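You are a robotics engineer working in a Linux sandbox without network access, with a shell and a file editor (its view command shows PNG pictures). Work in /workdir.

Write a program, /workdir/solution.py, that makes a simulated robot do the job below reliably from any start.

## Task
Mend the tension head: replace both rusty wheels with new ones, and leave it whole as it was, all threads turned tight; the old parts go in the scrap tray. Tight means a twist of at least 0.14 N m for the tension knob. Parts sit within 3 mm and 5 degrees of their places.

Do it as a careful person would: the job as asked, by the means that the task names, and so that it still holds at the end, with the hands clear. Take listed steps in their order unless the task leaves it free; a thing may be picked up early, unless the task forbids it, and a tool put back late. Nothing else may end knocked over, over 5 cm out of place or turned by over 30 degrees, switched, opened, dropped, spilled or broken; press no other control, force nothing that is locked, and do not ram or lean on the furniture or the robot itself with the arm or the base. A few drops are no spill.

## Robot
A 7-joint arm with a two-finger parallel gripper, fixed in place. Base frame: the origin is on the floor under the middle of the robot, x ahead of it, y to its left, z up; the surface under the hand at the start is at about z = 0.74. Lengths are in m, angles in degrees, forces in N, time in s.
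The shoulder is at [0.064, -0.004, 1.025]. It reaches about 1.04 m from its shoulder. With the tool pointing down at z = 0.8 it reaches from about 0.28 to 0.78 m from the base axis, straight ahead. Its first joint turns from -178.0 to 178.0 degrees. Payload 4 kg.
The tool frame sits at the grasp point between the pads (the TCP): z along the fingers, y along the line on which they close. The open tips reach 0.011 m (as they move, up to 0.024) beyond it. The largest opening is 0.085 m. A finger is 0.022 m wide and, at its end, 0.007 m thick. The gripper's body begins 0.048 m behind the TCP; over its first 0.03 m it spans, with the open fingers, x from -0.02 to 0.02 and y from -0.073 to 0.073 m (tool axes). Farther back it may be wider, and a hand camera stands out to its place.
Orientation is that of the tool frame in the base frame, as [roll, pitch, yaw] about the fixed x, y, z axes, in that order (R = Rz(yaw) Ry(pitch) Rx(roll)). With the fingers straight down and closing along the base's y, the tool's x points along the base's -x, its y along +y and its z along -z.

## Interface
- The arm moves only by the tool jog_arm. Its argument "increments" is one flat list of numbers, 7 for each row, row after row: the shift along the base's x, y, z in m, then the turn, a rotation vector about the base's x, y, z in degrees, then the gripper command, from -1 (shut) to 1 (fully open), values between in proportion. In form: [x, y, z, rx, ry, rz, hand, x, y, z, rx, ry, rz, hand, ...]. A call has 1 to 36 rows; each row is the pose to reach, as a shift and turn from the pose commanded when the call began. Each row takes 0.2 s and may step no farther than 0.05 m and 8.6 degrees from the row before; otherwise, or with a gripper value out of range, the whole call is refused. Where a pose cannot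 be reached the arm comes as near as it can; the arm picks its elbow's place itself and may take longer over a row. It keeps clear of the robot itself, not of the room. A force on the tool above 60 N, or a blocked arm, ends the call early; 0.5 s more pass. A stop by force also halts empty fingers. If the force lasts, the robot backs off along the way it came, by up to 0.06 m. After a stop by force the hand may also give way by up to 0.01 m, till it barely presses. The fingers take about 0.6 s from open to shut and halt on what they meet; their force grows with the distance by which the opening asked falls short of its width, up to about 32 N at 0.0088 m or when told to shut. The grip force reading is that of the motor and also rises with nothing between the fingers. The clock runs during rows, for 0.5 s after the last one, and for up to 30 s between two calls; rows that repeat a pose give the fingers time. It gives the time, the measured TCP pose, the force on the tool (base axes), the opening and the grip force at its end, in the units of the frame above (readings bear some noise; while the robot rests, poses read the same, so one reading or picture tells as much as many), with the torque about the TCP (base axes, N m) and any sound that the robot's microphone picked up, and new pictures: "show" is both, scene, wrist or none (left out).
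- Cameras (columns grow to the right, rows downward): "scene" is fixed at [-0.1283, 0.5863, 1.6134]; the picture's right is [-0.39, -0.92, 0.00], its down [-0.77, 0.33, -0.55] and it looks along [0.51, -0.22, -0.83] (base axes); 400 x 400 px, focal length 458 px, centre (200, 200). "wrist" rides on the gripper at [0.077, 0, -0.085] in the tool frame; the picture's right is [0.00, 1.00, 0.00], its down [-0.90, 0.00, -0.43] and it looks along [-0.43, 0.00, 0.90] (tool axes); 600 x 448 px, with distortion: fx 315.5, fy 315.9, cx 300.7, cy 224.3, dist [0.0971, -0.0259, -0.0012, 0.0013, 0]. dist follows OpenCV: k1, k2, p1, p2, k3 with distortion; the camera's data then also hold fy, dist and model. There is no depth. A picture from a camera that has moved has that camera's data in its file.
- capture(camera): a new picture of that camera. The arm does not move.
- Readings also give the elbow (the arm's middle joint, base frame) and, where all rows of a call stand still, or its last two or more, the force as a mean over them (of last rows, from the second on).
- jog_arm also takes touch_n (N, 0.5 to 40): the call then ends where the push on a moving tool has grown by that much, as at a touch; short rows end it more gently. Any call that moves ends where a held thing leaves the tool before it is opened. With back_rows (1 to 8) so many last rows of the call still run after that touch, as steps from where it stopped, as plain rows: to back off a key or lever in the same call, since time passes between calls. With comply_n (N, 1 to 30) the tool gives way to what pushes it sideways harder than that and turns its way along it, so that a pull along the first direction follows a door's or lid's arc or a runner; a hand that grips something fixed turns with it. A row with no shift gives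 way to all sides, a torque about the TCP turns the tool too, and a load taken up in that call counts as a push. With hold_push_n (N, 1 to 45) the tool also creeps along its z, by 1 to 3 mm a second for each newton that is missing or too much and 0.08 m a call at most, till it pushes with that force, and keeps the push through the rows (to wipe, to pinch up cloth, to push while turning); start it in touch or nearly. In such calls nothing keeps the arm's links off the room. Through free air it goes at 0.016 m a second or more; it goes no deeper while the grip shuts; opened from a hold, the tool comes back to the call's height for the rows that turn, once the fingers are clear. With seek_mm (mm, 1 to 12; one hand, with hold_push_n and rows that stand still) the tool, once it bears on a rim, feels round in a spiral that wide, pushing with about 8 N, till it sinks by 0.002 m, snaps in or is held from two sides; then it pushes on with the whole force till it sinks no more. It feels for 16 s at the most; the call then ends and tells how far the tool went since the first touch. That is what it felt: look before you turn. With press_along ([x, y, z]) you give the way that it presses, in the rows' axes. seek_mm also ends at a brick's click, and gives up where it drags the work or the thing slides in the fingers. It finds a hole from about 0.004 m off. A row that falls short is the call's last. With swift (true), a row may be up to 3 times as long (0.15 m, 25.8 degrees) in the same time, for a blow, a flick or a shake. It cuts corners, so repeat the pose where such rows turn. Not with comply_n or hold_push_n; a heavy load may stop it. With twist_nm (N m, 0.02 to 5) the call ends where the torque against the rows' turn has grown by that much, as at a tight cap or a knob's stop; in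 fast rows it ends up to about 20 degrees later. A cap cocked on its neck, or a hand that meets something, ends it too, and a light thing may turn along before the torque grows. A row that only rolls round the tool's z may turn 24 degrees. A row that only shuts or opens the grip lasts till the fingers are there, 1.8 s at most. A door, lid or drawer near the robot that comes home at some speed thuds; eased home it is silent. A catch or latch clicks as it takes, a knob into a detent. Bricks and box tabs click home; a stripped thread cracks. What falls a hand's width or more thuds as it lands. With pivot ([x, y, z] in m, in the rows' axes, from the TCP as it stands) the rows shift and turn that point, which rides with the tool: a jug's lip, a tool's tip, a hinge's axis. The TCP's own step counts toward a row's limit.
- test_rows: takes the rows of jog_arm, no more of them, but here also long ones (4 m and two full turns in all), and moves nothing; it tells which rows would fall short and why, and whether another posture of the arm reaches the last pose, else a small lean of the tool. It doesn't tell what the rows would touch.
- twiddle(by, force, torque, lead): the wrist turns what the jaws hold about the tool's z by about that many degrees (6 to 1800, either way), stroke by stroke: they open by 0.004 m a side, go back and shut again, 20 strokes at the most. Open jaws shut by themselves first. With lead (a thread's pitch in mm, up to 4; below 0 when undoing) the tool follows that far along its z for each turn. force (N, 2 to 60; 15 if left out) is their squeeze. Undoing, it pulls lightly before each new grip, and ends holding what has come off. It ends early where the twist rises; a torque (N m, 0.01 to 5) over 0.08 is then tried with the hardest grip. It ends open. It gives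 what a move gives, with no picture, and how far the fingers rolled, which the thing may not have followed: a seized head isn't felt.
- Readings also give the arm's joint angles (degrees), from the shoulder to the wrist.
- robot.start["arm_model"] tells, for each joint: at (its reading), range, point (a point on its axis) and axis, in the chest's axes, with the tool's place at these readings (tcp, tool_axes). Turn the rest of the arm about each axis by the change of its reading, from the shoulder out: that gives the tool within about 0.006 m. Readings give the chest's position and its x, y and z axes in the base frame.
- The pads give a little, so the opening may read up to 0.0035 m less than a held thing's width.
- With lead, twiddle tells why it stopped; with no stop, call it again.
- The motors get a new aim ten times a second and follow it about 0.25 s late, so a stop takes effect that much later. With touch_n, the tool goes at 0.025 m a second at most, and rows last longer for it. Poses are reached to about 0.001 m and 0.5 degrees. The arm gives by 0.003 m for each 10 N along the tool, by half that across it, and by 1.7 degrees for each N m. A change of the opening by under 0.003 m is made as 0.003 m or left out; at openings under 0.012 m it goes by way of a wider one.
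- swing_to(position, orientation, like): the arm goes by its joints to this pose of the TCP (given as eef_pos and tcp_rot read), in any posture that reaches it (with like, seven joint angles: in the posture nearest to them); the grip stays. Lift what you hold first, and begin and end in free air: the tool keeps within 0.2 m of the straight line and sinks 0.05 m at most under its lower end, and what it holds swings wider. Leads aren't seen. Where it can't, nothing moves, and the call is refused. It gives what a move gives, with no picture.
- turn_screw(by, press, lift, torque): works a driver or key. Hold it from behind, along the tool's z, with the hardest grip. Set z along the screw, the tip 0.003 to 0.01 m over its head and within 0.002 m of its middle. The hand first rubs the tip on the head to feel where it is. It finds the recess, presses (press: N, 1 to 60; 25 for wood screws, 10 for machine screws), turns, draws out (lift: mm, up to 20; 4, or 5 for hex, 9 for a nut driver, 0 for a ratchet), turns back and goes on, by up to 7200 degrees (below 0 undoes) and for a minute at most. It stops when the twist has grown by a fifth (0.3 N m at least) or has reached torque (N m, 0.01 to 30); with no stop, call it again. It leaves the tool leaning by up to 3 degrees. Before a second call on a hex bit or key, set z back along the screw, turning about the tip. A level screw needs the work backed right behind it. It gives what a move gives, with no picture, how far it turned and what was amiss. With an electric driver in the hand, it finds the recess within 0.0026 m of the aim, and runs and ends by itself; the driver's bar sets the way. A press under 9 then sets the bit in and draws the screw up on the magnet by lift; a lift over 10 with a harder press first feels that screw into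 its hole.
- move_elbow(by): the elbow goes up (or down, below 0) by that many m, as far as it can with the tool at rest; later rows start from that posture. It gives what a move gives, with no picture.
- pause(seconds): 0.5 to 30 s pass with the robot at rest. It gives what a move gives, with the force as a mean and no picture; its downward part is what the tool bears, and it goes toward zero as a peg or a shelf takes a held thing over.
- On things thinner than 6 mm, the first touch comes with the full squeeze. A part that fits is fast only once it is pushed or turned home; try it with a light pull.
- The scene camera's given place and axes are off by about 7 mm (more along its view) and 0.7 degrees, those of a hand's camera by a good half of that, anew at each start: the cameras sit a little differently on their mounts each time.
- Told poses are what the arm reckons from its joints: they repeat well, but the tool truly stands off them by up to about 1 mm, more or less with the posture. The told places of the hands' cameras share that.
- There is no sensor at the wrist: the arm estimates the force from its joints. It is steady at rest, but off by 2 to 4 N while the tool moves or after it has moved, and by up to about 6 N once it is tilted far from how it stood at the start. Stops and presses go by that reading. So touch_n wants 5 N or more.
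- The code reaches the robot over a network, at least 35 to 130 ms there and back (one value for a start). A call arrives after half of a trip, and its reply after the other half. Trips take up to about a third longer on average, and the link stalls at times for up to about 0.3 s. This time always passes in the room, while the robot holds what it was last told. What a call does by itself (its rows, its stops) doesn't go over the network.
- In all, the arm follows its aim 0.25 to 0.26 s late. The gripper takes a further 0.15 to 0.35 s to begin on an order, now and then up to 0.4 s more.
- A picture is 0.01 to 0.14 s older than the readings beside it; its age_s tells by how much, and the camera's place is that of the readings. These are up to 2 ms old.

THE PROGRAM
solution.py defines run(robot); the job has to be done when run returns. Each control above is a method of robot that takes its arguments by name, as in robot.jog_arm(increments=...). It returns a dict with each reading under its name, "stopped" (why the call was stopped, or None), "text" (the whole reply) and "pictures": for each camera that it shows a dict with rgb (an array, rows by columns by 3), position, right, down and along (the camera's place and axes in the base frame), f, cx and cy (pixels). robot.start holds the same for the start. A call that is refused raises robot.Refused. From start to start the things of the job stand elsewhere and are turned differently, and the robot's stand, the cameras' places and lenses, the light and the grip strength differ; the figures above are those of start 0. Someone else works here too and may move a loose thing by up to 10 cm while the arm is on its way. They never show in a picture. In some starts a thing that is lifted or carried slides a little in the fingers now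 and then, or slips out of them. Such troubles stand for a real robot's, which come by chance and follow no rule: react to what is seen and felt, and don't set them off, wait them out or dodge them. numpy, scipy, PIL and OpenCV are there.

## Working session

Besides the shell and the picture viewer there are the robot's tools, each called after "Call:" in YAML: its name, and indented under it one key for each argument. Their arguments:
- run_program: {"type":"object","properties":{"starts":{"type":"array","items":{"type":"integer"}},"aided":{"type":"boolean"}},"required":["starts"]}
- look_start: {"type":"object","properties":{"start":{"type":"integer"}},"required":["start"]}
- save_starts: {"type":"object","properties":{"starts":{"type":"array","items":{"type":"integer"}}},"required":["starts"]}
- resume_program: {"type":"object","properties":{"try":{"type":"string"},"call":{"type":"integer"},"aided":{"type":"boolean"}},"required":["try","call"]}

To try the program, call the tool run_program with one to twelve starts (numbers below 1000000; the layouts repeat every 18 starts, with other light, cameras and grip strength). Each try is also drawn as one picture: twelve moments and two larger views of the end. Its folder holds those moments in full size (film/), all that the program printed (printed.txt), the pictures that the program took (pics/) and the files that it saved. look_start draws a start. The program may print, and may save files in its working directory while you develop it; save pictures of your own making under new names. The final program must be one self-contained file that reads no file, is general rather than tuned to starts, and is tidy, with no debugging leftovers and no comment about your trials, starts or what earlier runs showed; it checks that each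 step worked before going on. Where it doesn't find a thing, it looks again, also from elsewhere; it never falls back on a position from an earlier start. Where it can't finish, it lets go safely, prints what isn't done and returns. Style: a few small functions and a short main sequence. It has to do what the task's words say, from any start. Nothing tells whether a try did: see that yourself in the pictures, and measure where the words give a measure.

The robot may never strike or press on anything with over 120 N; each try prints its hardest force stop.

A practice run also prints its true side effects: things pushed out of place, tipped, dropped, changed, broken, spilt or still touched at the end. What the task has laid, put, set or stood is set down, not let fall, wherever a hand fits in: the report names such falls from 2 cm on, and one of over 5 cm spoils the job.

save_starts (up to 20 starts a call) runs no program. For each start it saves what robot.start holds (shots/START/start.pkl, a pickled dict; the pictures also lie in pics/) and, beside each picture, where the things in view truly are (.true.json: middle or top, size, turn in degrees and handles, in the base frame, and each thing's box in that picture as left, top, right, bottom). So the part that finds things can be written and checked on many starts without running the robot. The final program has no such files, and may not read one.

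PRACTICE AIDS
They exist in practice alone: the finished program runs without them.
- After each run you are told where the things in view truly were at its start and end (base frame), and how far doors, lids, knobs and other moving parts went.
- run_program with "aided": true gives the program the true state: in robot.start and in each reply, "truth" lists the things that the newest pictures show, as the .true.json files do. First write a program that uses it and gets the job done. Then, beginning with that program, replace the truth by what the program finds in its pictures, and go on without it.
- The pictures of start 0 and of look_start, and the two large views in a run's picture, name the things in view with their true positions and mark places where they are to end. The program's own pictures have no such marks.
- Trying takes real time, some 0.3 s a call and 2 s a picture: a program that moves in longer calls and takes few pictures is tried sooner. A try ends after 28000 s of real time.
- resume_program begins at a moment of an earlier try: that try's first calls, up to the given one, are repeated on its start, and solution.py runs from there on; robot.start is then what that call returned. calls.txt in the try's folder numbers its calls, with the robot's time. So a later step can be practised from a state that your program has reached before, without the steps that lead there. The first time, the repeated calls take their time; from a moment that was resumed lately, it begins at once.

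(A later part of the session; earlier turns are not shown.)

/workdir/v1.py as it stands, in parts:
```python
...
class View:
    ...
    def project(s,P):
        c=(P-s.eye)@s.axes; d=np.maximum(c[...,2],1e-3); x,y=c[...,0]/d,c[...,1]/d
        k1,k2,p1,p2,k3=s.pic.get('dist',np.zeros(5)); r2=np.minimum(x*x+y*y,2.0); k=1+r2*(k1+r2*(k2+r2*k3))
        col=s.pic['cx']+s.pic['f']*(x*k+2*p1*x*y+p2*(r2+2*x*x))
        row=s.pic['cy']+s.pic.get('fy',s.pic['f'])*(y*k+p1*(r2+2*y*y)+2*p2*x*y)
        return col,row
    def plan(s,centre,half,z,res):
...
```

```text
o: t=10.8 p=[0.3733, 0.2515, 1.0498] e=[-0.4  1.1 -0.2] er=[-0.1 -0.1  0. ] F=[0.6, -1.3, -0.8] w=0.0851 ff=0.0 stop=None 
cal: t=14.6 p=[0.2833, 0.4457, 0.9507] e=[ 0.5 -0.   0.7] er=[-0.1  0.1  0.1] F=[0.0, -1.0, 0.1] w=0.0851 ff=0.0 stop=None 
cal: t=17.6 p=[0.2832, 0.4456, 0.9499] e=[ 0.4 -0.1 -0.1] er=[-0.2  0.1 -0.2] F=[0.1, -2.4, 1.1] w=0.0851 ff=0.1 stop=None 
cal: t=20.8 p=[0.2833, 0.4457, 0.9507] e=[ 0.5 -0.   0.7] er=[ 0.  -0.1 -0.1] F=[0.5, -3.5, 1.6] w=0.0851 ff=0.0 stop=None 
cal: t=23.0 p=[0.2833, 0.4455, 0.9497] e=[ 0.5 -0.2 -0.3] er=[-0.2  0.   0. ] F=[2.0, -2.1, 0.9] w=0.0851 ff=0.0 stop=None 
w: t=30.2 p=[0.5291, 0.3055, 0.83] e=[1.1 0.5 1. ] er=[ 0.1 -0.1  0. ] F=[0.4, -3.0, 0.2] w=0.0851 ff=0.1 stop=None 
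k: t=36.4 p=[0.2088, 0.5154, 0.9197] e=[ 0.3 -0.2 -0.3] er=[ 0.1 -0.1  0. ] F=[1.5, -2.3, 1.4] w=0.0851 ff=0.1 stop=None 
s: t=37.8 p=[0.1312, 0.5613, 0.9193] e=[ 0.6  0.  -0.7] er=[ 0.  -0.1  0. ] F=[1.3, -1.7, 1.8] w=0.0851 ff=0.0 stop=None

start 7: the program ran to its end; ended at 36 s after 25 calls; force stops 0; side effects: none; picture: runs/009_start7/film.png
truly, at the start (base frame, m): tension wheel middle [0.588, 0.134, 0.749], turned -106.0 degrees; pressure disc middle [0.402, 0.475, 0.803], turned -45.0 degrees; spring barrel middle [0.402, 0.475, 0.818], turned -45.0 degrees; tension wheel middle [0.45, 0.427, 0.793], turned -45.0 degrees; pressure disc middle [0.45, 0.427, 0.803], turned -45.0 degrees; spring barrel middle [0.45, 0.427, 0.818], turned -45.0 degrees; tension wheel middle [0.665, 0.113, 0.749], turned -106.0 degrees; pressure disc middle [0.498, 0.379, 0.803], turned -45.0 degrees; spring barrel middle [0.498, 0.379, 0.818], turned -45.0 degrees; tension wheel middle [0.546, 0.331, 0.793], turned -45.0 degrees; pressure disc middle [0.546, 0.331, 0.803], turned -45.0 degrees; spring barrel middle [0.546, 0.331, 0.818], turned -45.0 degrees; tension knob middle [0.402, 0.475, 0.838], turned -45.0 degrees; tension knob middle [0.45, 0.427, 0.838], turned -45.0 degrees; tension knob middle [0.498, 0.379, 0.838], turned -45.0 degrees; tension knob middle [0.546, 0.331, 0.838], turned -45.0 degrees
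truly, at the end (base frame, m): tension wheel middle [0.588, 0.134, 0.749], turned -106.0 degrees; pressure disc middle [0.402, 0.475, 0.803], turned -45.0 degrees; spring barrel middle [0.402, 0.475, 0.818], turned -45.0 degrees; tension wheel middle [0.45, 0.427, 0.793], turned -45.0 degrees; pressure disc middle [0.45, 0.427, 0.803], turned -45.0 degrees; spring barrel middle [0.45, 0.427, 0.818], turned -45.0 degrees; tension wheel middle [0.665, 0.113, 0.749], turned -106.0 degrees; pressure disc middle [0.498, 0.379, 0.803], turned -45.0 degrees; spring barrel middle [0.498, 0.379, 0.818], turned -45.0 degrees; tension wheel middle [0.546, 0.331, 0.793], turned -45.0 degrees; pressure disc middle [0.546, 0.331, 0.803], turned -45.0 degrees; spring barrel middle [0.546, 0.331, 0.818], turned -45.0 degrees; tension knob middle [0.402, 0.475, 0.838], turned -45.0 degrees; tension knob middle [0.45, 0.427, 0.838], turned -45.0 degrees; tension knob middle [0.498, 0.379, 0.838], turned -45.0 degrees; tension knob middle [0.546, 0.331, 0.838], turned -45.0 degrees
o: t=5.1 p=[0.4252, 0.3678, 1.0505] e=[-0.3  0.4  0.5] er=[0.2 0.1 0. ] F=[0.7, -0.4, -0.9] w=0.0853 ff=0.1 stop=None 
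o: t=6.6 p=[0.3196, 0.4735, 1.05] e=[0.2 0.  0. ] er=[0.  0.  0.1] F=[0.7, -0.4, -0.9] w=0.0853 ff=0.1 stop=None 
o: t=9.1 p=[0.5672, 0.2258, 1.0504] e=[ 0.3 -0.2  0.4] er=[0.4 0.2 0.2] F=[0.2, 1.1, -0.5] w=0.0853 ff=0.1 stop=None 
cal: t=12.2 p=[0.4821, 0.4239, 0.9501] e=[ 0.1 -0.1  0.1] er=[-0.2 -0.2 -0.1] F=[1.0, -0.3, -0.8] w=0.0853 ff=0.1 stop=None 
cal: t=15.2 p=[0.4819, 0.4242, 0.9506] e=[-0.1  0.2  0.6] er=[0.  0.  0.1] F=[-0.7, 0.0, -0.4] w=0.0853 ff=0.0 stop=None 
cal: t=18.3 p=[0.4823, 0.4237, 0.95] e=[ 0.3 -0.3  0. ] er=[ 0.  -0.1  0. ] F=[0.1, -0.8, -0.8] w=0.0853 ff=0.1 stop=None 
cal: t=20.6 p=[0.482, 0.4238, 0.9496] e=[-0.  -0.2 -0.4] er=[ 0.1 -0.2  0.1] F=[0.0, -0.3, -0.2] w=0.0853 ff=0.1 stop=None 
w: t=27.7 p=[0.5878, 0.1341, 0.8294] e=[-0.2  0.1  0.4] er=[ 0.1 -0.1  0.1] F=[0.0, -0.4, 0.1] w=0.0853 ff=0.0 stop=None 
k: t=34.6 p=[0.4103, 0.4962, 0.9205] e=[0.4 0.1 0.5] er=[ 0.1 -0.1  0.1] F=[0.3, 0.2, -0.8] w=0.0853 ff=0.1 stop=None 
s: t=35.9 p=[0.3332, 0.5441, 0.9193] e=[-0.3 -0.1 -0.7] er=[-0.1 -0.2  0. ] F=[0.8, 0.3, -0.7] w=0.0853 ff=0.1 stop=None

start 8: the program ran to its end; ended at 33 s after 25 calls; force stops 0; side effects: none; picture: runs/009_start8/film.png
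truly, at the start (base frame, m): tension wheel middle [0.609, 0.038, 0.749], turned -100.0 degrees; tension wheel middle [0.45, 0.356, 0.793], turned -45.0 degrees; tension wheel middle [0.688, 0.024, 0.749], turned -100.0 degrees; pressure disc middle [0.498, 0.308, 0.803], turned -45.0 degrees; spring barrel middle [0.498, 0.308, 0.818], turned -45.0 degrees; tension wheel middle [0.546, 0.26, 0.793], turned -45.0 degrees; pressure disc middle [0.546, 0.26, 0.803], turned -45.0 degrees; spring barrel middle [0.546, 0.26, 0.818], turned -45.0 degrees; tension knob middle [0.402, 0.405, 0.838], turned -45.0 degrees; tension knob middle [0.45, 0.356, 0.838], turned -45.0 degrees; tension knob middle [0.498, 0.308, 0.838], turned -45.0 degrees; tension knob middle [0.546, 0.26, 0.838], turned -45.0 degrees; rusty wheel middle [0.402, 0.405, 0.793], turned -45.0 degrees; rusty wheel middle [0.498, 0.308, 0.793], turned -45.0 degrees; tension scrap top [0.276, 0.53, 0.744], turned -45.0 degrees; spares tray middle [0.65, 0.041, 0.744], turned -10.0 degrees
truly, at the end (base frame, m): tension wheel middle [0.609, 0.038, 0.749], turned -100.0 degrees; pressure disc middle [0.402, 0.405, 0.803], turned -45.0 degrees; spring barrel middle [0.402, 0.405, 0.818], turned -45.0 degrees; tension wheel middle [0.45, 0.356, 0.793], turned -45.0 degrees; pressure disc middle [0.45, 0.356, 0.803], turned -45.0 degrees; spring barrel middle [0.45, 0.356, 0.818], turned -45.0 degrees; tension wheel middle [0.688, 0.024, 0.749], turned -100.0 degrees; pressure disc middle [0.498, 0.308, 0.803], turned -45.0 degrees; spring barrel middle [0.498, 0.308, 0.818], turned -45.0 degrees; tension wheel middle [0.546, 0.26, 0.793], turned -45.0 degrees; pressure disc middle [0.546, 0.26,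 0.803], turned -45.0 degrees; tension knob middle [0.402, 0.405, 0.838], turned -45.0 degrees; tension knob middle [0.45, 0.356, 0.838], turned -45.0 degrees; tension knob middle [0.498, 0.308, 0.838], turned -45.0 degrees; tension knob middle [0.546, 0.26, 0.838], turned -45.0 degrees; rusty wheel middle [0.402, 0.405, 0.793], turned -45.0 degrees
o: t=5.4 p=[0.4178, 0.2818, 1.05] e=[0.2 0.1 0. ] er=[-0.1  0.2 -0.3] F=[1.5, -2.5, -1.4] w=0.0852 ff=0.1 stop=None 
o: t=6.9 p=[0.3125, 0.3892, 1.0496] e=[-0.2  0.3 -0.4] er=[-0.2  0.1 -0.2] F=[1.7, -2.3, -0.3] w=0.0852 ff=0.1 stop=None 
o: t=9.4 p=[0.5576, 0.1385, 1.0499] e=[ 0.  -0.3 -0.1] er=[-0.1  0.2 -0.1] F=[2.0, -1.4, 0.0] w=0.0852 ff=0.0 stop=None 
cal: t=12.4 p=[0.4753, 0.3377, 0.9498] e=[ 0.5 -0.  -0.2] er=[-0.1  0.1 -0.2] F=[1.0, -2.1, -0.5] w=0.0852 ff=0.0 stop=None 
cal: t=15.4 p=[0.4746, 0.3372, 0.9496] e=[-0.2 -0.5 -0.4] er=[-0.1 -0.1  0. ] F=[1.9, -1.7, -0.7] w=0.0852 ff=0.1 stop=None 
cal: t=18.5 p=[0.475, 0.3376, 0.9495] e=[ 0.2 -0.1 -0.5] er=[-0.2 -0.1  0. ] F=[2.5, 0.1, 0.6] w=0.0852 ff=0.0 stop=None 
cal: t=20.7 p=[0.4753, 0.3375, 0.9498] e=[ 0.5 -0.2 -0.2] er=[0.2 0.1 0.1] F=[1.4, -2.1, -0.2] w=0.0852 ff=0.1 stop=None 
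w: t=26.5 p=[0.6089, 0.0387, 0.8287] e=[-0.1  0.7 -0.3] er=[0.  0.1 0.1] F=[1.6, -3.0, 1.0] w=0.0852 ff=0.0 stop=None 
k: t=31.4 p=[0.4032, 0.4104, 0.9194] e=[-0.2 -0.2 -0.6] er=[-0.1  0.1  0.1] F=[1.2, -1.4, -1.3] w=0.0852 ff=0.0 stop=None 
s: t=32.6 p=[0.3272, 0.4593, 0.92] e=[-0.4 -0.2  0. ] er=[-0.1 -0.1  0.1] F=[3.3, -2.2, 0.5] w=0.0852 ff=0.1 stop=None

start 9: the program ran to its end; ended at 33 s after 25 calls; force stops 0; side effects: none; picture: runs/009_start9/film.png
truly, at the start (base frame, m): tension wheel middle [0.576, 0.412, 0.749], turned -118.0 degrees; pressure disc middle [0.295, 0.581, 0.803], turned -45.0 degrees; tension wheel middle [0.344, 0.533, 0.793], turned -45.0 degrees; pressure disc middle [0.344, 0.533, 0.803], turned -45.0 degrees; spring barrel middle [0.344, 0.533, 0.818], turned -45.0 degrees; tension wheel middle [0.647, 0.375, 0.749], turned -118.0 degrees; pressure disc middle [0.392, 0.485, 0.803], turned -45.0 degrees; spring barrel middle [0.392, 0.485, 0.818], turned -45.0 degrees; tension wheel middle [0.44, 0.437, 0.793], turned -45.0 degrees; pressure disc middle [0.44, 0.437, 0.803], turned -45.0 degrees; spring barrel middle [0.44, 0.437, 0.818], turned -45.0 degrees; tension knob middle [0.295, 0.581, 0.838], turned -45.0 degrees; tension knob middle [0.344, 0.533, 0.838], turned -45.0 degrees; tension knob middle [0.392, 0.485, 0.838], turned -45.0 degrees; tension knob middle [0.44, 0.437, 0.838], turned -45.0 degrees; rusty wheel middle [0.295, 0.581, 0.793], turned -45.0 degrees
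truly, at the end (base frame, m): tension wheel middle [0.576, 0.412, 0.749], turned -118.0 degrees; pressure disc middle [0.295, 0.581, 0.803], turned -45.0 degrees; spring barrel middle [0.295, 0.581, 0.818], turned -45.0 degrees; tension wheel middle [0.344, 0.533, 0.793], turned -45.0 degrees; pressure disc middle [0.344, 0.533, 0.803], turned -45.0 degrees; spring barrel middle [0.344, 0.533, 0.818], turned -45.0 degrees; tension wheel middle [0.647, 0.375, 0.749], turned -118.0 degrees; pressure disc middle [0.392, 0.485, 0.803], turned -45.0 degrees; spring barrel middle [0.392, 0.485, 0.818], turned -45.0 degrees; tension wheel middle [0.44, 0.437, 0.793], turned -45.0 degrees; pressure disc middle [0.44, 0.437, 0.803], turned -45.0 degrees; tension knob middle [0.295, 0.581, 0.838], turned -45.0 degrees; tension knob middle [0.344, 0.533, 0.838], turned -45.0 degrees; tension knob middle [0.392, 0.485, 0.838], turned -45.0 degrees; tension knob middle [0.44, 0.437, 0.838], turned -45.0 degrees; rusty wheel middle [0.295, 0.581, 0.793], turned -45.0 degrees
o: t=5.5 p=[0.3032, 0.4552, 1.0503] e=[-0.3 -0.1  0.3] er=[-0.  -0.  -0.2] F=[-0.5, 0.2, -0.8] w=0.0853 ff=0.0 stop=None 
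o: t=7.0 p=[0.1966, 0.5615, 1.0496] e=[-0.8  0.1 -0.4] er=[-0.1 -0.1 -0. ] F=[0.0, 0.2, -2.0] w=0.0853 ff=0.1 stop=None 
o: t=9.4 p=[0.4448, 0.3133, 1.0499] e=[-0.1 -0.6 -0.1] er=[ 0.1  0.1 -0. ] F=[-0.4, 0.9, -0.7] w=0.0853 ff=0.0 stop=None 
cal: t=12.5 p=[0.3605, 0.5116, 0.9506] e=[ 0.4 -0.3  0.6] er=[ 0.1 -0.  -0.1] F=[-1.6, -0.7, 0.0] w=0.0853 ff=0.1 stop=None 
cal: t=15.6 p=[0.3604, 0.5123, 0.95] e=[0.3 0.4 0. ] er=[-0.  -0.   0.2] F=[0.3, 0.5, -1.0] w=0.0853 ff=0.0 stop=None 
cal: t=18.6 p=[0.36, 0.512, 0.9494] e=[-0.1  0.1 -0.6] er=[ 0.1 -0.1 -0. ] F=[1.0, -0.1, -0.3] w=0.0853 ff=0.1 stop=None 
cal: t=20.9 p=[0.36, 0.5123, 0.9504] e=[-0.1  0.4  0.4] er=[0.1 0.  0.1] F=[-0.4, 0.2, -0.4] w=0.0853 ff=0.0 stop=None 
w: t=26.2 p=[0.5762, 0.4117, 0.8291] e=[ 0.2 -0.3  0.1] er=[-0.   0.1  0.1] F=[-1.3, 0.4, -0.5] w=0.0853 ff=0.1 stop=None 
k: t=31.2 p=[0.2888, 0.5834, 0.9202] e=[ 0.8 -0.6  0.2] er=[0.1 0.2 0.1] F=[-0.1, 0.1, -0.3] w=0.0853 ff=0.0 stop=None 
s: t=32.6 p=[0.2117, 0.6316, 0.9203] e=[ 0.1 -0.5  0.3] er=[-0.   0.1  0.1] F=[0.9, -0.1, -0.7] w=0.0853 ff=0.1 stop=None

start 10: the program ran to its end; ended at 36 s after 25 calls; force stops 0; side effects: none; picture: runs/009_start10/film.png
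truly, at the start (base frame, m): tension wheel middle [0.7, 0.143, 0.749], turned -140.0 degrees; pressure disc middle [0.402, 0.405, 0.803], turned -45.0 degrees; spring barrel middle [0.402, 0.405, 0.818], turned -45.0 degrees; tension wheel middle [0.45, 0.356, 0.793], turned -45.0 degrees; pressure disc middle [0.45, 0.356, 0.803], turned -45.0 degrees; spring barrel middle [0.45, 0.356, 0.818], turned -45.0 degrees; tension wheel middle [0.752, 0.082, 0.749], turned -140.0 degrees; pressure disc middle [0.498, 0.308, 0.803], turned -45.0 degrees; spring barrel middle [0.498, 0.308, 0.818], turned -45.0 degrees; tension wheel middle [0.546, 0.26, 0.793], turned -45.0 degrees; pressure disc middle [0.546, 0.26, 0.803], turned -45.0 degrees; spring barrel middle [0.546, 0.26, 0.818], turned -45.0 degrees; tension knob middle [0.402, 0.405, 0.838], turned -45.0 degrees; tension knob middle [0.45, 0.356, 0.838], turned -45.0 degrees; tension knob middle [0.498, 0.308, 0.838], turned -45.0 degrees; tension knob middle [0.546, 0.26, 0.838], turned -45.0 degrees
truly, at the end (base frame, m): tension wheel middle [0.7, 0.143, 0.749], turned -140.0 degrees; pressure disc middle [0.402, 0.405, 0.803], turned -45.0 degrees; spring barrel middle [0.402, 0.405, 0.818], turned -45.0 degrees; tension wheel middle [0.45, 0.356, 0.793], turned -45.0 degrees; pressure disc middle [0.45, 0.356, 0.803], turned -45.0 degrees; spring barrel middle [0.45, 0.356, 0.818], turned -45.0 degrees; tension wheel middle [0.752, 0.082, 0.749], turned -140.0 degrees; pressure disc middle [0.498, 0.308, 0.803], turned -45.0 degrees; spring barrel middle [0.498, 0.308, 0.818], turned -45.0 degrees; tension wheel middle [0.546, 0.26, 0.793], turned -45.0 degrees; pressure disc middle [0.546, 0.26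, 0.803], turned -45.0 degrees; spring barrel middle [0.546, 0.26, 0.818], turned -45.0 degrees; tension knob middle [0.402, 0.405, 0.838], turned -45.0 degrees; tension knob middle [0.45, 0.356, 0.838], turned -45.0 degrees; tension knob middle [0.498, 0.308, 0.838], turned -45.0 degrees; tension knob middle [0.546, 0.26, 0.838], turned -45.0 degrees
o: t=6.4 p=[0.4129, 0.2766, 1.0501] e=[-0.5  1.2  0.1] er=[-0.  -0.   0.1] F=[-1.8, -0.9, -0.8] w=0.0851 ff=0.2 stop=None 
o: t=8.7 p=[0.3085, 0.3813, 1.0503] e=[ 1.1 -0.2  0.3] er=[0.1 0.1 0. ] F=[-1.1, -0.9, 0.3] w=0.0851 ff=0.1 stop=None 
o: t=11.9 p=[0.5542, 0.1349, 1.0501] e=[-0.7  0.9  0.1] er=[ 0.   0.1 -0. ] F=[-0.9, -2.6, -0.5] w=0.0851 ff=0.0 stop=None 
cal: t=15.8 p=[0.4699, 0.3319, 0.95] e=[-0.1 -0.1  0. ] er=[-0.1  0.1  0.1] F=[-1.4, -2.2, 1.0] w=0.0851 ff=0.0 stop=None 
cal: t=18.9 p=[0.4707, 0.3323, 0.9505] e=[0.7 0.3 0.5] er=[ 0.1 -0.1  0.2] F=[-1.0, -0.1, 0.4] w=0.0851 ff=0.0 stop=None 
cal: t=22.2 p=[0.4705, 0.3319, 0.9505] e=[ 0.5 -0.1  0.5] er=[ 0.1 -0.1  0.2] F=[-1.9, -1.7, 0.0] w=0.0851 ff=0.0 stop=None 
cal: t=24.5 p=[0.4702, 0.3314, 0.9508] e=[ 0.2 -0.6  0.8] er=[ 0.2 -0.1  0. ] F=[-2.4, -1.4, 0.0] w=0.0851 ff=0.1 stop=None 
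w: t=30.2 p=[0.7006, 0.143, 0.8295] e=[0.6 0.  0.5] er=[-0.1 -0.1 -0.1] F=[-1.2, -1.6, 0.5] w=0.0851 ff=0.0 stop=None 
k: t=35.0 p=[0.3979, 0.4039, 0.9194] e=[ 0.  -0.2 -0.6] er=[-0.3 -0.1 -0.2] F=[-1.6, -1.6, -1.0] w=0.0851 ff=0.1 stop=None 
s: t=36.3 p=[0.322, 0.452, 0.9202] e=[ 0.5 -0.2  0.2] er=[-0.2 -0.2 -0.2] F=[-0.1, -2.7, 0.2] w=0.0851 ff=0.0 stop=None

start 11: the program ran to its end; ended at 33 s after 25 calls; force stops 0; side effects: none; picture: runs/009_start11/film.png
truly, at the start (base frame, m): tension wheel middle [0.66, 0.166, 0.749], turned -110.0 degrees; pressure disc middle [0.402, 0.475, 0.803], turned -45.0 degrees; spring barrel middle [0.402, 0.475, 0.818], turned -45.0 degrees; tension wheel middle [0.45, 0.427, 0.793], turned -45.0 degrees; pressure disc middle [0.45, 0.427, 0.803], turned -45.0 degrees; spring barrel middle [0.45, 0.427, 0.818], turned -45.0 degrees; tension wheel middle [0.735, 0.139, 0.749], turned -110.0 degrees; pressure disc middle [0.498, 0.379, 0.803], turned -45.0 degrees; spring barrel middle [0.498, 0.379, 0.818], turned -45.0 degrees; tension wheel middle [0.546, 0.331, 0.793], turned -45.0 degrees; pressure disc middle [0.546, 0.331, 0.803], turned -45.0 degrees; spring barrel middle [0.546, 0.331, 0.818], turned -45.0 degrees; tension knob middle [0.402, 0.475, 0.838], turned -45.0 degrees; tension knob middle [0.45, 0.427, 0.838], turned -45.0 degrees; tension knob middle [0.498, 0.379, 0.838], turned -45.0 degrees; tension knob middle [0.546, 0.331, 0.838], turned -45.0 degrees
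truly, at the end (base frame, m): tension wheel middle [0.66, 0.166, 0.749], turned -110.0 degrees; pressure disc middle [0.402, 0.475, 0.803], turned -45.0 degrees; spring barrel middle [0.402, 0.475, 0.818], turned -45.0 degrees; tension wheel middle [0.45, 0.427, 0.793], turned -45.0 degrees; pressure disc middle [0.45, 0.427, 0.803], turned -45.0 degrees; spring barrel middle [0.45, 0.427, 0.818], turned -45.0 degrees; tension wheel middle [0.735, 0.139, 0.749], turned -110.0 degrees; pressure disc middle [0.498, 0.379, 0.803], turned -45.0 degrees; spring barrel middle [0.498, 0.379, 0.818], turned -45.0 degrees; tension wheel middle [0.546, 0.331, 0.793], turned -45.0 degrees; pressure disc middle [0.546, 0.331, 0.803], turned -45.0 degrees; tension knob middle [0.402, 0.475, 0.838], turned -45.0 degrees; tension knob middle [0.45, 0.427, 0.838], turned -45.0 degrees; tension knob middle [0.498, 0.379, 0.838], turned -45.0 degrees; tension knob middle [0.546, 0.331, 0.838], turned -45.0 degrees; rusty wheel middle [0.402, 0.475, 0.793], turned -45.0 degrees
o: t=4.9 p=[0.4132, 0.3754, 1.0494] e=[-0.2 -0.1 -0.6] er=[0.1 0.1 0.1] F=[-0.1, 0.6, -0.3] w=0.0853 ff=0.1 stop=None 
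o: t=6.4 p=[0.3071, 0.4821, 1.05] e=[-0.2  0.6  0. ] er=[-0.1 -0.1 -0.1] F=[0.0, 0.2, -0.3] w=0.0853 ff=0.1 stop=None 
o: t=8.9 p=[0.555, 0.2341, 1.0503] e=[0.2 0.  0.3] er=[0.1 0.1 0.1] F=[-1.1, 1.4, -0.8] w=0.0853 ff=0.0 stop=None 
cal: t=12.2 p=[0.4698, 0.4319, 0.9503] e=[-0.2 -0.1  0.3] er=[-0.3 -0.  -0. ] F=[-1.2, 1.2, 1.3] w=0.0853 ff=0.0 stop=None 
cal: t=15.2 p=[0.4702, 0.4315, 0.9504] e=[ 0.2 -0.5  0.4] er=[-0.1  0.1 -0.1] F=[-1.0, 1.3, -0.6] w=0.0853 ff=0.0 stop=None 
cal: t=18.3 p=[0.47, 0.4318, 0.9508] e=[ 0.  -0.2  0.8] er=[ 0.1 -0.2 -0.1] F=[0.1, 1.8, -0.1] w=0.0853 ff=0.1 stop=None 
cal: t=20.6 p=[0.4699, 0.4323, 0.9493] e=[-0.1  0.3 -0.7] er=[ 0.2 -0.1  0. ] F=[-1.4, 2.1, 0.6] w=0.0853 ff=0.2 stop=None 
w: t=26.5 p=[0.66, 0.1657, 0.8289] e=[ 0.  -0.3 -0.1] er=[-0.  -0.1 -0.2] F=[-0.8, 0.7, 0.5] w=0.0853 ff=0.0 stop=None 
k: t=31.3 p=[0.398, 0.5039, 0.9194] e=[ 0.2 -0.3 -0.6] er=[-0.2 -0.2 -0.2] F=[0.3, 2.4, -0.4] w=0.0853 ff=0.0 stop=None 
s: t=32.6 p=[0.3216, 0.552, 0.9197] e=[ 0.1 -0.2 -0.3] er=[-0.1 -0.2 -0.1] F=[-1.2, 0.7, 0.3] w=0.0853 ff=0.1 stop=None
```

```bash
cd /workdir; ls runs
```

```text
002_start7
003_start0
004_start0
005_start0
006_start0
007_start0
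008_start0
009_start0
009_start1
009_start10
009_start11
009_start2
009_start3
009_start4
009_start5
009_start6
009_start7
009_start8
009_start9
```

```bash
cd /workdir; python3 - <<'E'
import pickle,numpy as np
from PIL import Image
rows=[]
for i in (1,3,5,6,8,9):
    L=pickle.load(open(f'runs/009_start{i}/log.pkl','rb'))
    rows.append(np.hstack([L[k][3]['pictures']['wrist']['rgb'] for k in (0,2,3,7,9)]))
im=Image.fromarray(np.vstack(rows)); im.resize((2000,int(im.height*2000/im.width)),Image.LANCZOS).save('m.png')
E
```

```text
(no output)
```

View /workdir/m.png

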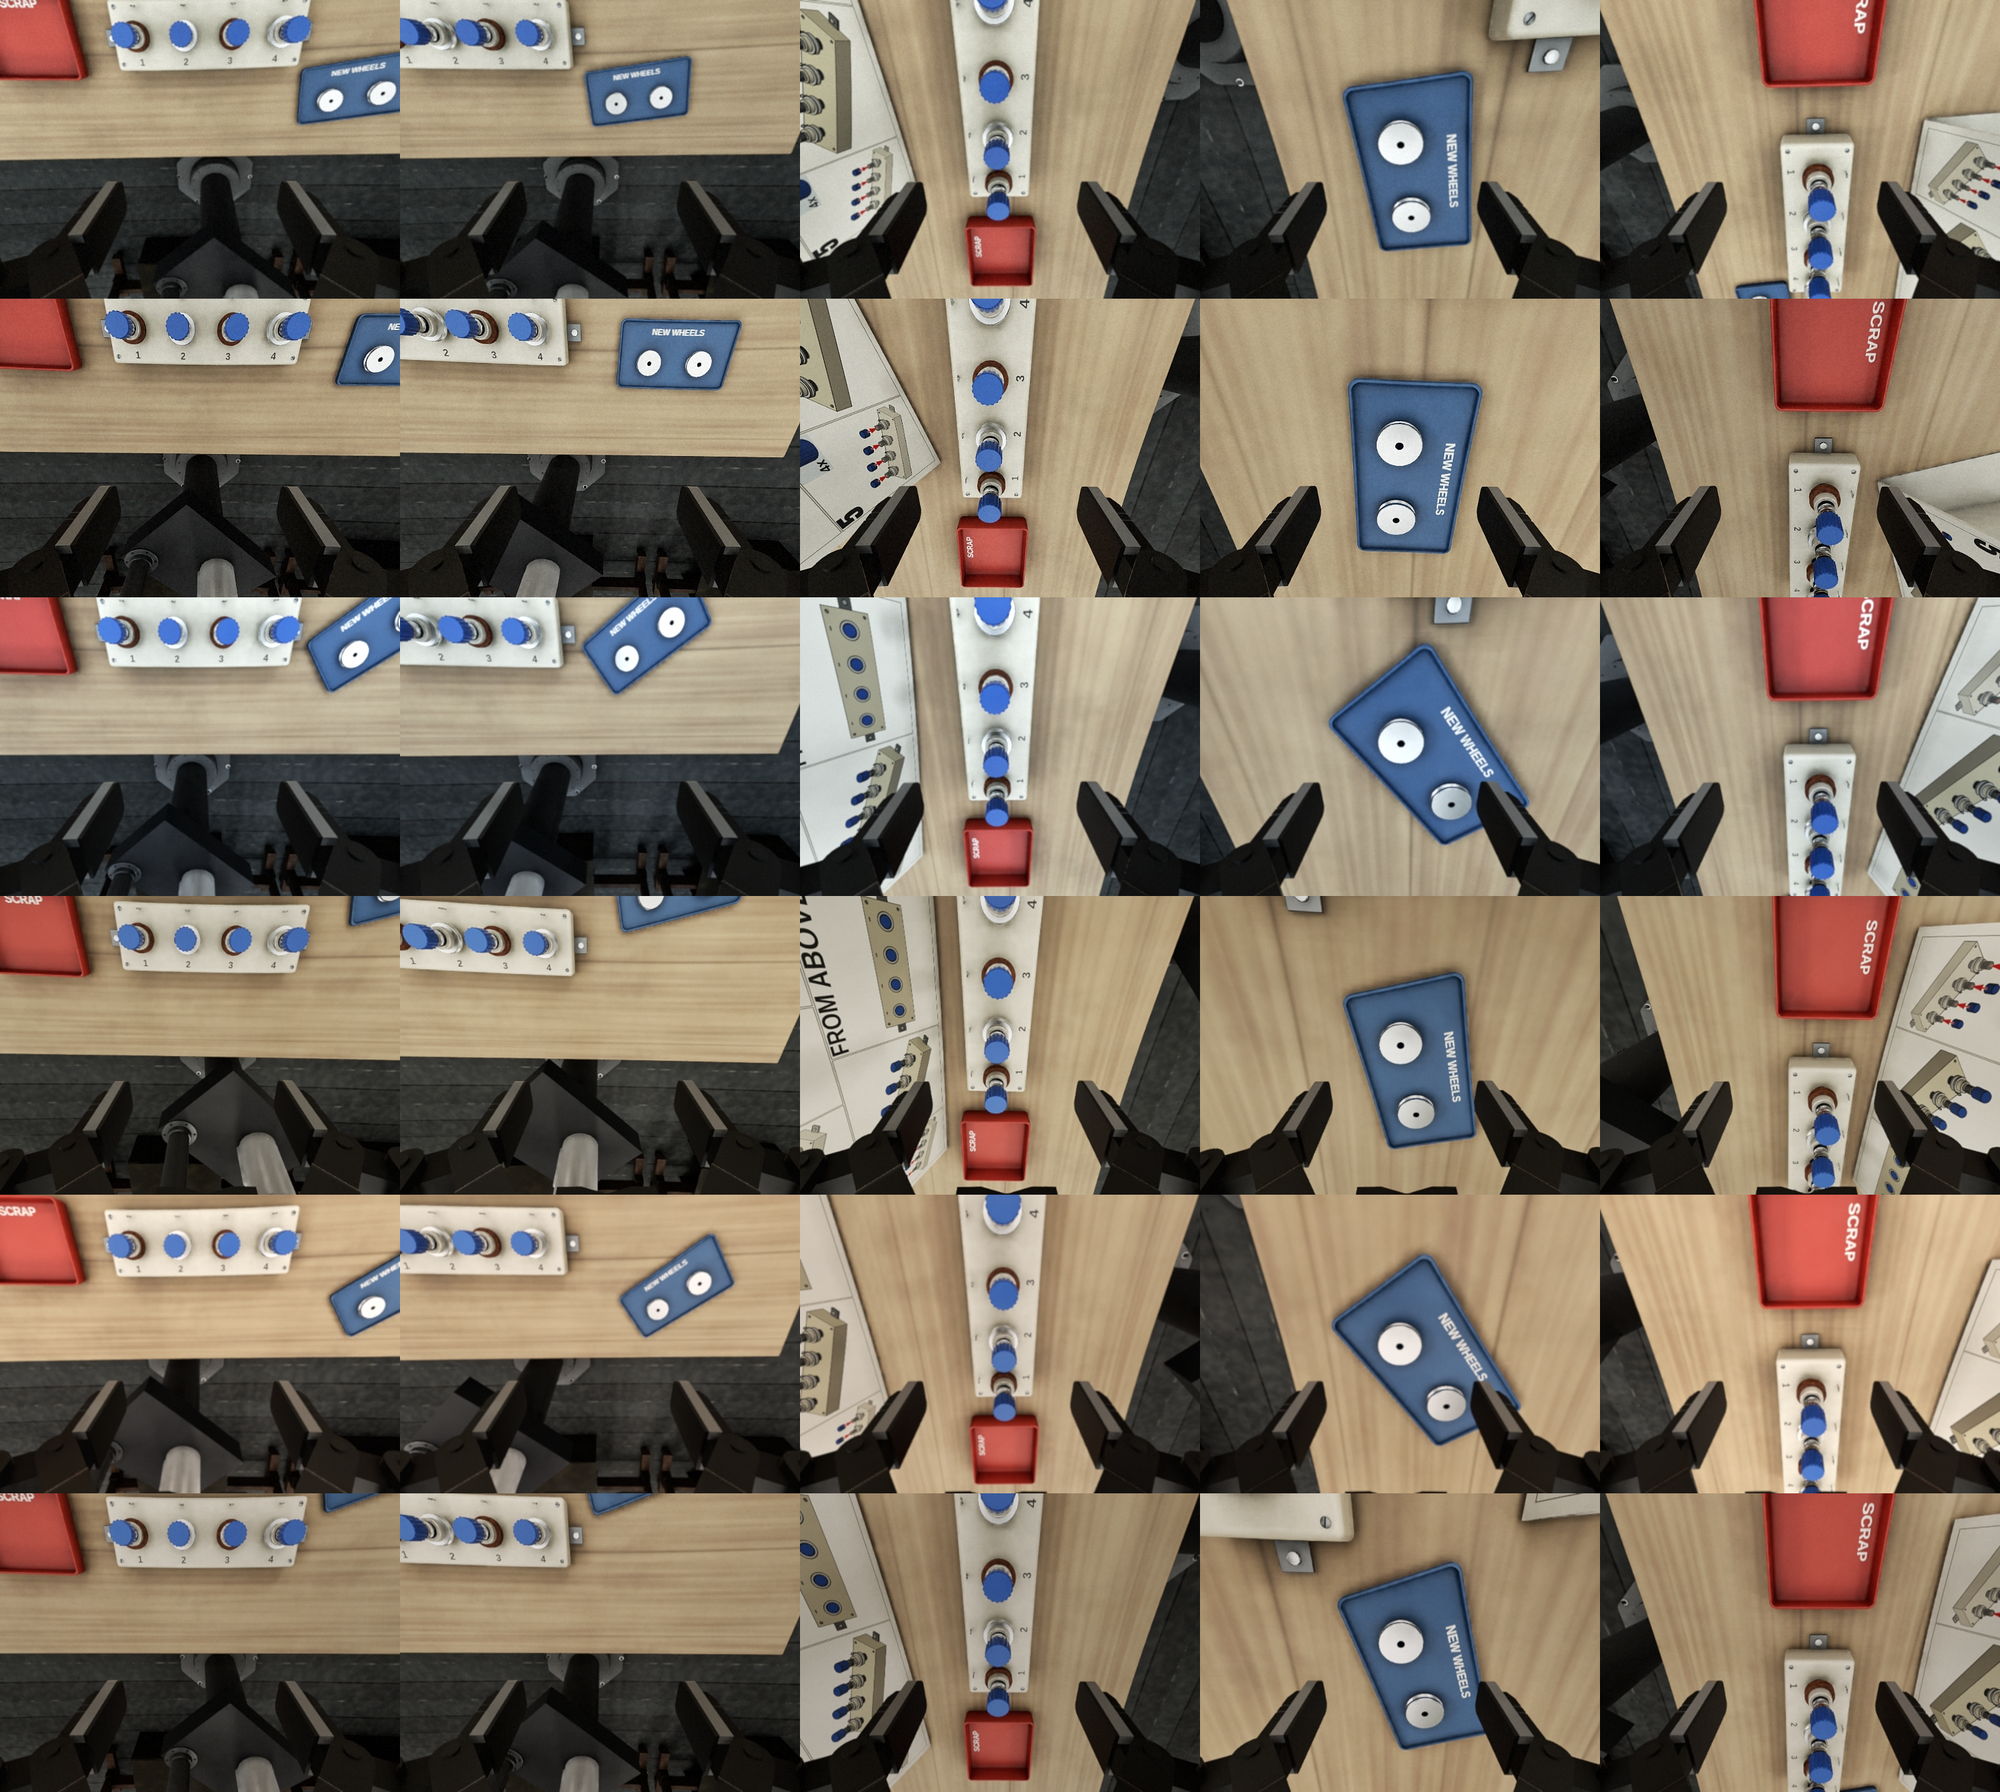

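```bash
cd /workdir; cat > v2.py <<'E'
from v1 import *
from scipy.optimize import least_squares
def ring_kernels(r):
    t=np.arange(-int(r)-4,int(r)+5); X,Y=np.meshgrid(t,t)
    w=np.exp(-0.5*((np.hypot(X,Y)-r)/1.0)**2); w/=w.sum(); a=2*np.arctan2(Y,X)
    return (w*np.cos(a)).astype(np.float32),(w*np.sin(a)).astype(np.float32)
def ring_score(img,seen,radii,res):
    g=cv2.GaussianBlur(np.log(img+20),(0,0),0.8)
    gx,gy=cv2.Sobel(g,-1,1,0,scale=1/8),cv2.Sobel(g,-1,0,1,scale=1/8)
    xx,yy,xy=(gx*gx).sum(2),(gy*gy).sum(2),(gx*gy).sum(2)
    norm=seen/(xx+yy+0.06**2)
    c,s=((xx-yy)*norm).astype(np.float32),(2*xy*norm).astype(np.float32)
    out=[]
    for r in radii:
        kc,ks=ring_kernels(r/res)
        out.append(cv2.filter2D(c,-1,kc)+cv2.filter2D(s,-1,ks))
    return out
def peak(sc,xy):
    i,j=np.unravel_index(np.argmax(sc[1:-1,1:-1]),(sc.shape[0]-2,sc.shape[1]-2)); i+=1;j+=1
    off=lambda a,b,c: 0.5*(a-c)/min(a-2*b+c,-1e-9)
    res=xy[0,1,0]-xy[0,0,0]
    return sc[i,j],xy[i,j]+res*np.array([off(*sc[i,j-1:j+2]),off(*sc[i-1:i+2,j])])
def knob(v,c,r=0.013,res=0.0005,half=0.03):
    img,seen,xy=v.plan(c,half,KNOB_TOP,res)
    return peak(ring_score(img,seen,[r],res)[0],xy)
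def true_row(i):
    tk=sorted({tuple(t['centre'][:2]) for c in('scene','wrist') for t in json.load(open(f'shots/{i}/pics/000_{c}.true.json'))['things'] if t['name']=='tension knob'})
    u=np.array([1,-1])/2**.5; n=np.array([1,1])/2**.5; m=np.mean(tk,0)
    m=u*round(m@u,2)+n*round(m@n,2)
    return m+np.outer(np.arange(4)-1.5,u*0.068)
if __name__=='__main__':
    s=pickle.load(open('shots/2/start.pkl','rb')); v=View(s['pictures']['scene'])
    px=np.array([(106,191),(231,149),(213,39),(55,95)])
    def f(p):
        a=np.array([p[0],p[1],0.74]); e=np.array([np.cos(p[2]),np.sin(p[2]),0]); nn=np.array([-e[1],e[0],0]); up=nn*np.cos(p[3])+np.array([0,0,np.sin(p[3])])
        P=np.array([a,a+e*p[4],a+e*p[4]+up*p[5],a+up*p[5]]); return (np.column_stack(v.project(P))-px).ravel()
    r=least_squares(f,[0.4,0.7,-0.8,1,0.35,0.25]); print('board',r.x,np.degrees(r.x[3]),r.fun)
    for i in range(12):
        L=pickle.load(open(f'runs/009_start{i}/log.pkl','rb')); row=true_row(i)
        obs=[]
        for l in L[:7]+[L[8]]:
            v=View(l[3]['pictures']['wrist'],0.085)
            for k,c in enumerate(row):
                img,seen,xy=v.plan(c,0.014,KNOB_TOP,0.001)
                if seen.mean()<1: continue
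                sc,p=knob(v,c)
                obs.append((l[3]['pictures']['wrist'],k,sc,np.array(v.project(np.array([*p,KNOB_TOP]))),l[0]))
        def f(x,obs=obs):
            R=x[6:8]+np.outer(np.arange(4)-1.5,[np.cos(x[8]),np.sin(x[8])])*PITCH
            out=[]
            for pic,k,sc,px,_ in obs:
                w=View.__new__(View); w.pic=pic; ax=np.column_stack([pic['right'],pic['down'],pic['along']]); w.eye=pic['position']+ax@x[:3]; w.axes=ax@Rot.from_rotvec(x[3:6]).as_matrix()
                out+=list(np.array(w.project(np.array([*R[k],KNOB_TOP])))-px)
            return np.array(out+list(x[:3]/0.004*0.5)+list(x[3:6]/0.008*0.5))
        x0=[0]*6+[*row.mean(0),-np.pi/4]
        r=least_squares(f,x0,loss='soft_l1',x_scale=0.001)
        sc=[o[2] for o in obs]
        print(i,len(obs),'sc',np.round([min(sc),np.mean(sc)],2),'mount',np.round(r.x[:3]*1000,1),np.round(np.degrees(r.x[3:6]),2),'err',np.round((r.x[6:8]-row.mean(0))*1000,2),round(np.degrees(r.x[8]),2),'rms',np.round(r.fun[:-6].std(),2),np.round(abs(r.fun).max(),1))
        np.save(f'mount{i}.npy',r.x[:6])
E
python3 v2.py
```

```text
board [ 0.34675258  0.69372486 -0.70933092  1.10228721  0.39980834  0.33434522] 63.15640467983523 [-0.29901145  2.54140369 -1.29828172 -2.02533464  0.83399957  1.21667935
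  0.42448888 -1.62574416]
0 24 sc [0.6  0.71] mount [ 2.6 -0.3  1.7] [-0.03  0.06 -0.34] err [-0.52  1.25] -44.99 rms 0.55 1.3
1 24 sc [0.62 0.72] mount [1.2 3.3 1.4] [-0.03 -0.62  0.27] err [-1.33  1.83] -44.96 rms 0.41 1.1
2 24 sc [0.63 0.72] mount [ 3.3 -2.  -0.5] [ 0.2  -0.27 -0.19] err [-1.76 -0.46] -44.87 rms 0.41 1.3
3 24 sc [0.63 0.71] mount [ 1.1 -0.4  6.3] [-0.37  0.   -0.26] err [-0.05  1.3 ] -44.94 rms 0.33 1.0
4 24 sc [0.65 0.72] mount [ 2.5 -0.4  5.2] [ 0.07 -0.31 -0.08] err [-0.5   1.36] -44.99 rms 0.41 1.5
5 24 sc [0.51 0.73] mount [0.6 0.5 4.2] [-0.51  0.01  0.31] err [ 0.07 -0.57] -44.99 rms 0.4 1.3
6 24 sc [0.56 0.65] mount [-0.2  1.5 -6.1] [ 0.61 -0.27  0.35] err [ 0.22 -0.61] -44.95 rms 0.49 1.0
7 22 sc [0.66 0.73] mount [2.7 1.  1.4] [ 0.21  0.18 -0.18] err [ 0.11 -0.84] -45.04 rms 0.48 1.4
8 24 sc [0.56 0.69] mount [ 1.4  0.9 -4.6] [ 0.5  -0.01 -0.01] err [ 0.33 -0.7 ] -44.95 rms 0.59 1.7
9 24 sc [0.63 0.71] mount [-0.4 -0.5  0.3] [ 0.    0.06 -0.24] err [1.11 0.2 ] -45.0 rms 0.37 1.4
10 24 sc [0.61 0.7 ] mount [ 0.9 -0.7  4.3] [-0.47 -0.15 -0.34] err [-0.46 -1.72] -45.1 rms 0.33 1.0
11 24 sc [0.64 0.72] mount [-0.3 -1.5 -0.5] [0.06 0.23 0.2 ] err [ 1.01 -0.68] -44.9 rms 0.57 1.4
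```

```bash
cd /workdir; cat > v3.py <<'E'
from v2 import *
u=np.array([1,-1])/2**.5; n=np.array([1,1])/2**.5
def samp(v,c,z,r0,r1):
    img,seen,xy=v.plan(c,r1,z,0.0005); d=np.linalg.norm(xy-c,axis=2); m=(d>=r0)&(d<=r1)
    return np.median(img[m],0).astype(int)
for i in range(12):
    L=pickle.load(open(f'runs/009_start{i}/log.pkl','rb')); row=true_row(i); m=np.load(f'mount{i}.npy')
    V=[View(l[3]['pictures']['wrist'],0.085,m) for l in L]
    W=min([t['centre'] for t in L[7][3]['truth'] if t['name']=='tension wheel' and t['centre'][2]<0.77],key=lambda p:np.hypot(*(p[:2]-L[7][1][:2])))
    w=np.array(W[:2]); img,seen,xy=V[7].plan(w,0.04,0.754,0.0005); a,b=ring_score(img,seen,[0.018,0.0032],0.0005); s,p=peak(a+b,xy)
    print(i,'knob',samp(V[8],row[0],0.848,0,0.008),'rust',samp(V[8],row[0]-u*0.016,0.798,0,0.001),'wood',samp(V[0],row[1]-n*0.12,0.74,0,0.02),'red',samp(V[9],row[0]-u*0.13,0.744,0,0.01),'tray',samp(V[7],w,0.744,0.025,0.03),'wh',samp(V[7],w,0.754,0.006,0.015),'ring',np.round([peak(a,xy)[0],peak(b,xy)[0]],2),np.round((p-w)*1000,1))
L=pickle.load(open(f'runs/009_start3/log.pkl','rb')); row=true_row(3); m=np.load(f'mount3.npy')
V=[View(l[3]['pictures']['wrist'],0.085,m) for l in L]
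def uv(v,z,c,hu,hn,res=0.0005):
    U,N=np.meshgrid(np.arange(-hu,hu,res),np.arange(hn,-hn,-res)); P=np.dstack([c[0]+U*u[0]+N*n[0],c[1]+U*u[1]+N*n[1],np.full_like(U,z)])
    col,rw=v.project(P); return cv2.remap(v.rgb,col.astype('f4'),rw.astype('f4'),1)
c=row[0]-u*0.06
ims=[np.vstack([(uv(V[8],z,c,0.12,0.08)+uv(V[1],z,c,0.12,0.08))/2 for z in zs]) for zs in ((0.765,0.77),(0.775,0.78))]
cv2.imwrite('m.png',np.hstack(ims)[...,::-1].astype('u1'))
E
python3 v3.py
```

```text
0 knob [ 63 100 181] rust [126 105  88] wood [153 131 100] red [171  68  60] tray [ 57  77 105] wh [216 216 217] ring [0.81 0.97] [-0.6  1.5]
1 knob [ 66 107 191] rust [144 131 118] wood [184 166 133] red [196  84  76] tray [ 63  89 121] wh [240 244 245] ring [0.78 0.96] [-1.3  1.6]
2 knob [ 58  95 173] rust [79 42 27] wood [157 141 112] red [172  72  64] tray [51 72 99] wh [207 211 213] ring [0.82 0.97] [-2.1  0.2]
3 knob [ 68 110 187] rust [72 43 29] wood [174 156 123] red [175  76  66] tray [ 68  93 126] wh [234 236 234] ring [0.79 0.97] [-0.2  1.5]
4 knob [ 61  95 168] rust [65 46 34] wood [189 170 134] red [200  87  77] tray [ 73  99 134] wh [250 253 254] ring [0.77 0.96] [-0.4  1.8]
5 knob [ 49  87 169] rust [68 39 28] wood [187 176 150] red [199  88  86] tray [ 63  93 138] wh [240 251 254] ring [0.81 0.97] [-0.4 -0.5]
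6 knob [ 73 113 185] rust [84 44 26] wood [181 162 126] red [187  82  69] tray [ 68  91 118] wh [221 220 216] ring [0.8  0.96] [ 0.3 -0.7]
7 knob [ 55  86 150] rust [68 35 21] wood [168 148 113] red [179  73  63] tray [53 73 97] wh [208 210 207] ring [0.81 0.96] [ 0.1 -0.6]
8 knob [ 77 114 189] rust [106  56  35] wood [209 182 144] red [222  97  83] tray [ 72  92 120] wh [241 234 228] ring [0.81 0.96] [ 0.9 -0.6]
9 knob [ 60  94 161] rust [66 35 21] wood [167 147 115] red [179  74  63] tray [ 63  84 111] wh [219 215 212] ring [0.79 0.97] [ 1.2 -0.6]
10 knob [ 65 101 176] rust [92 48 28] wood [175 155 120] red [178  73  63] tray [ 68  90 120] wh [241 241 237] ring [0.84 0.96] [-0.8 -1.5]
11 knob [ 65  99 174] rust [67 36 20] wood [172 148 114] red [179  69  60] tray [ 63  86 116] wh [249 247 247] ring [0.77 0.96] [ 1.8 -0.8]
```

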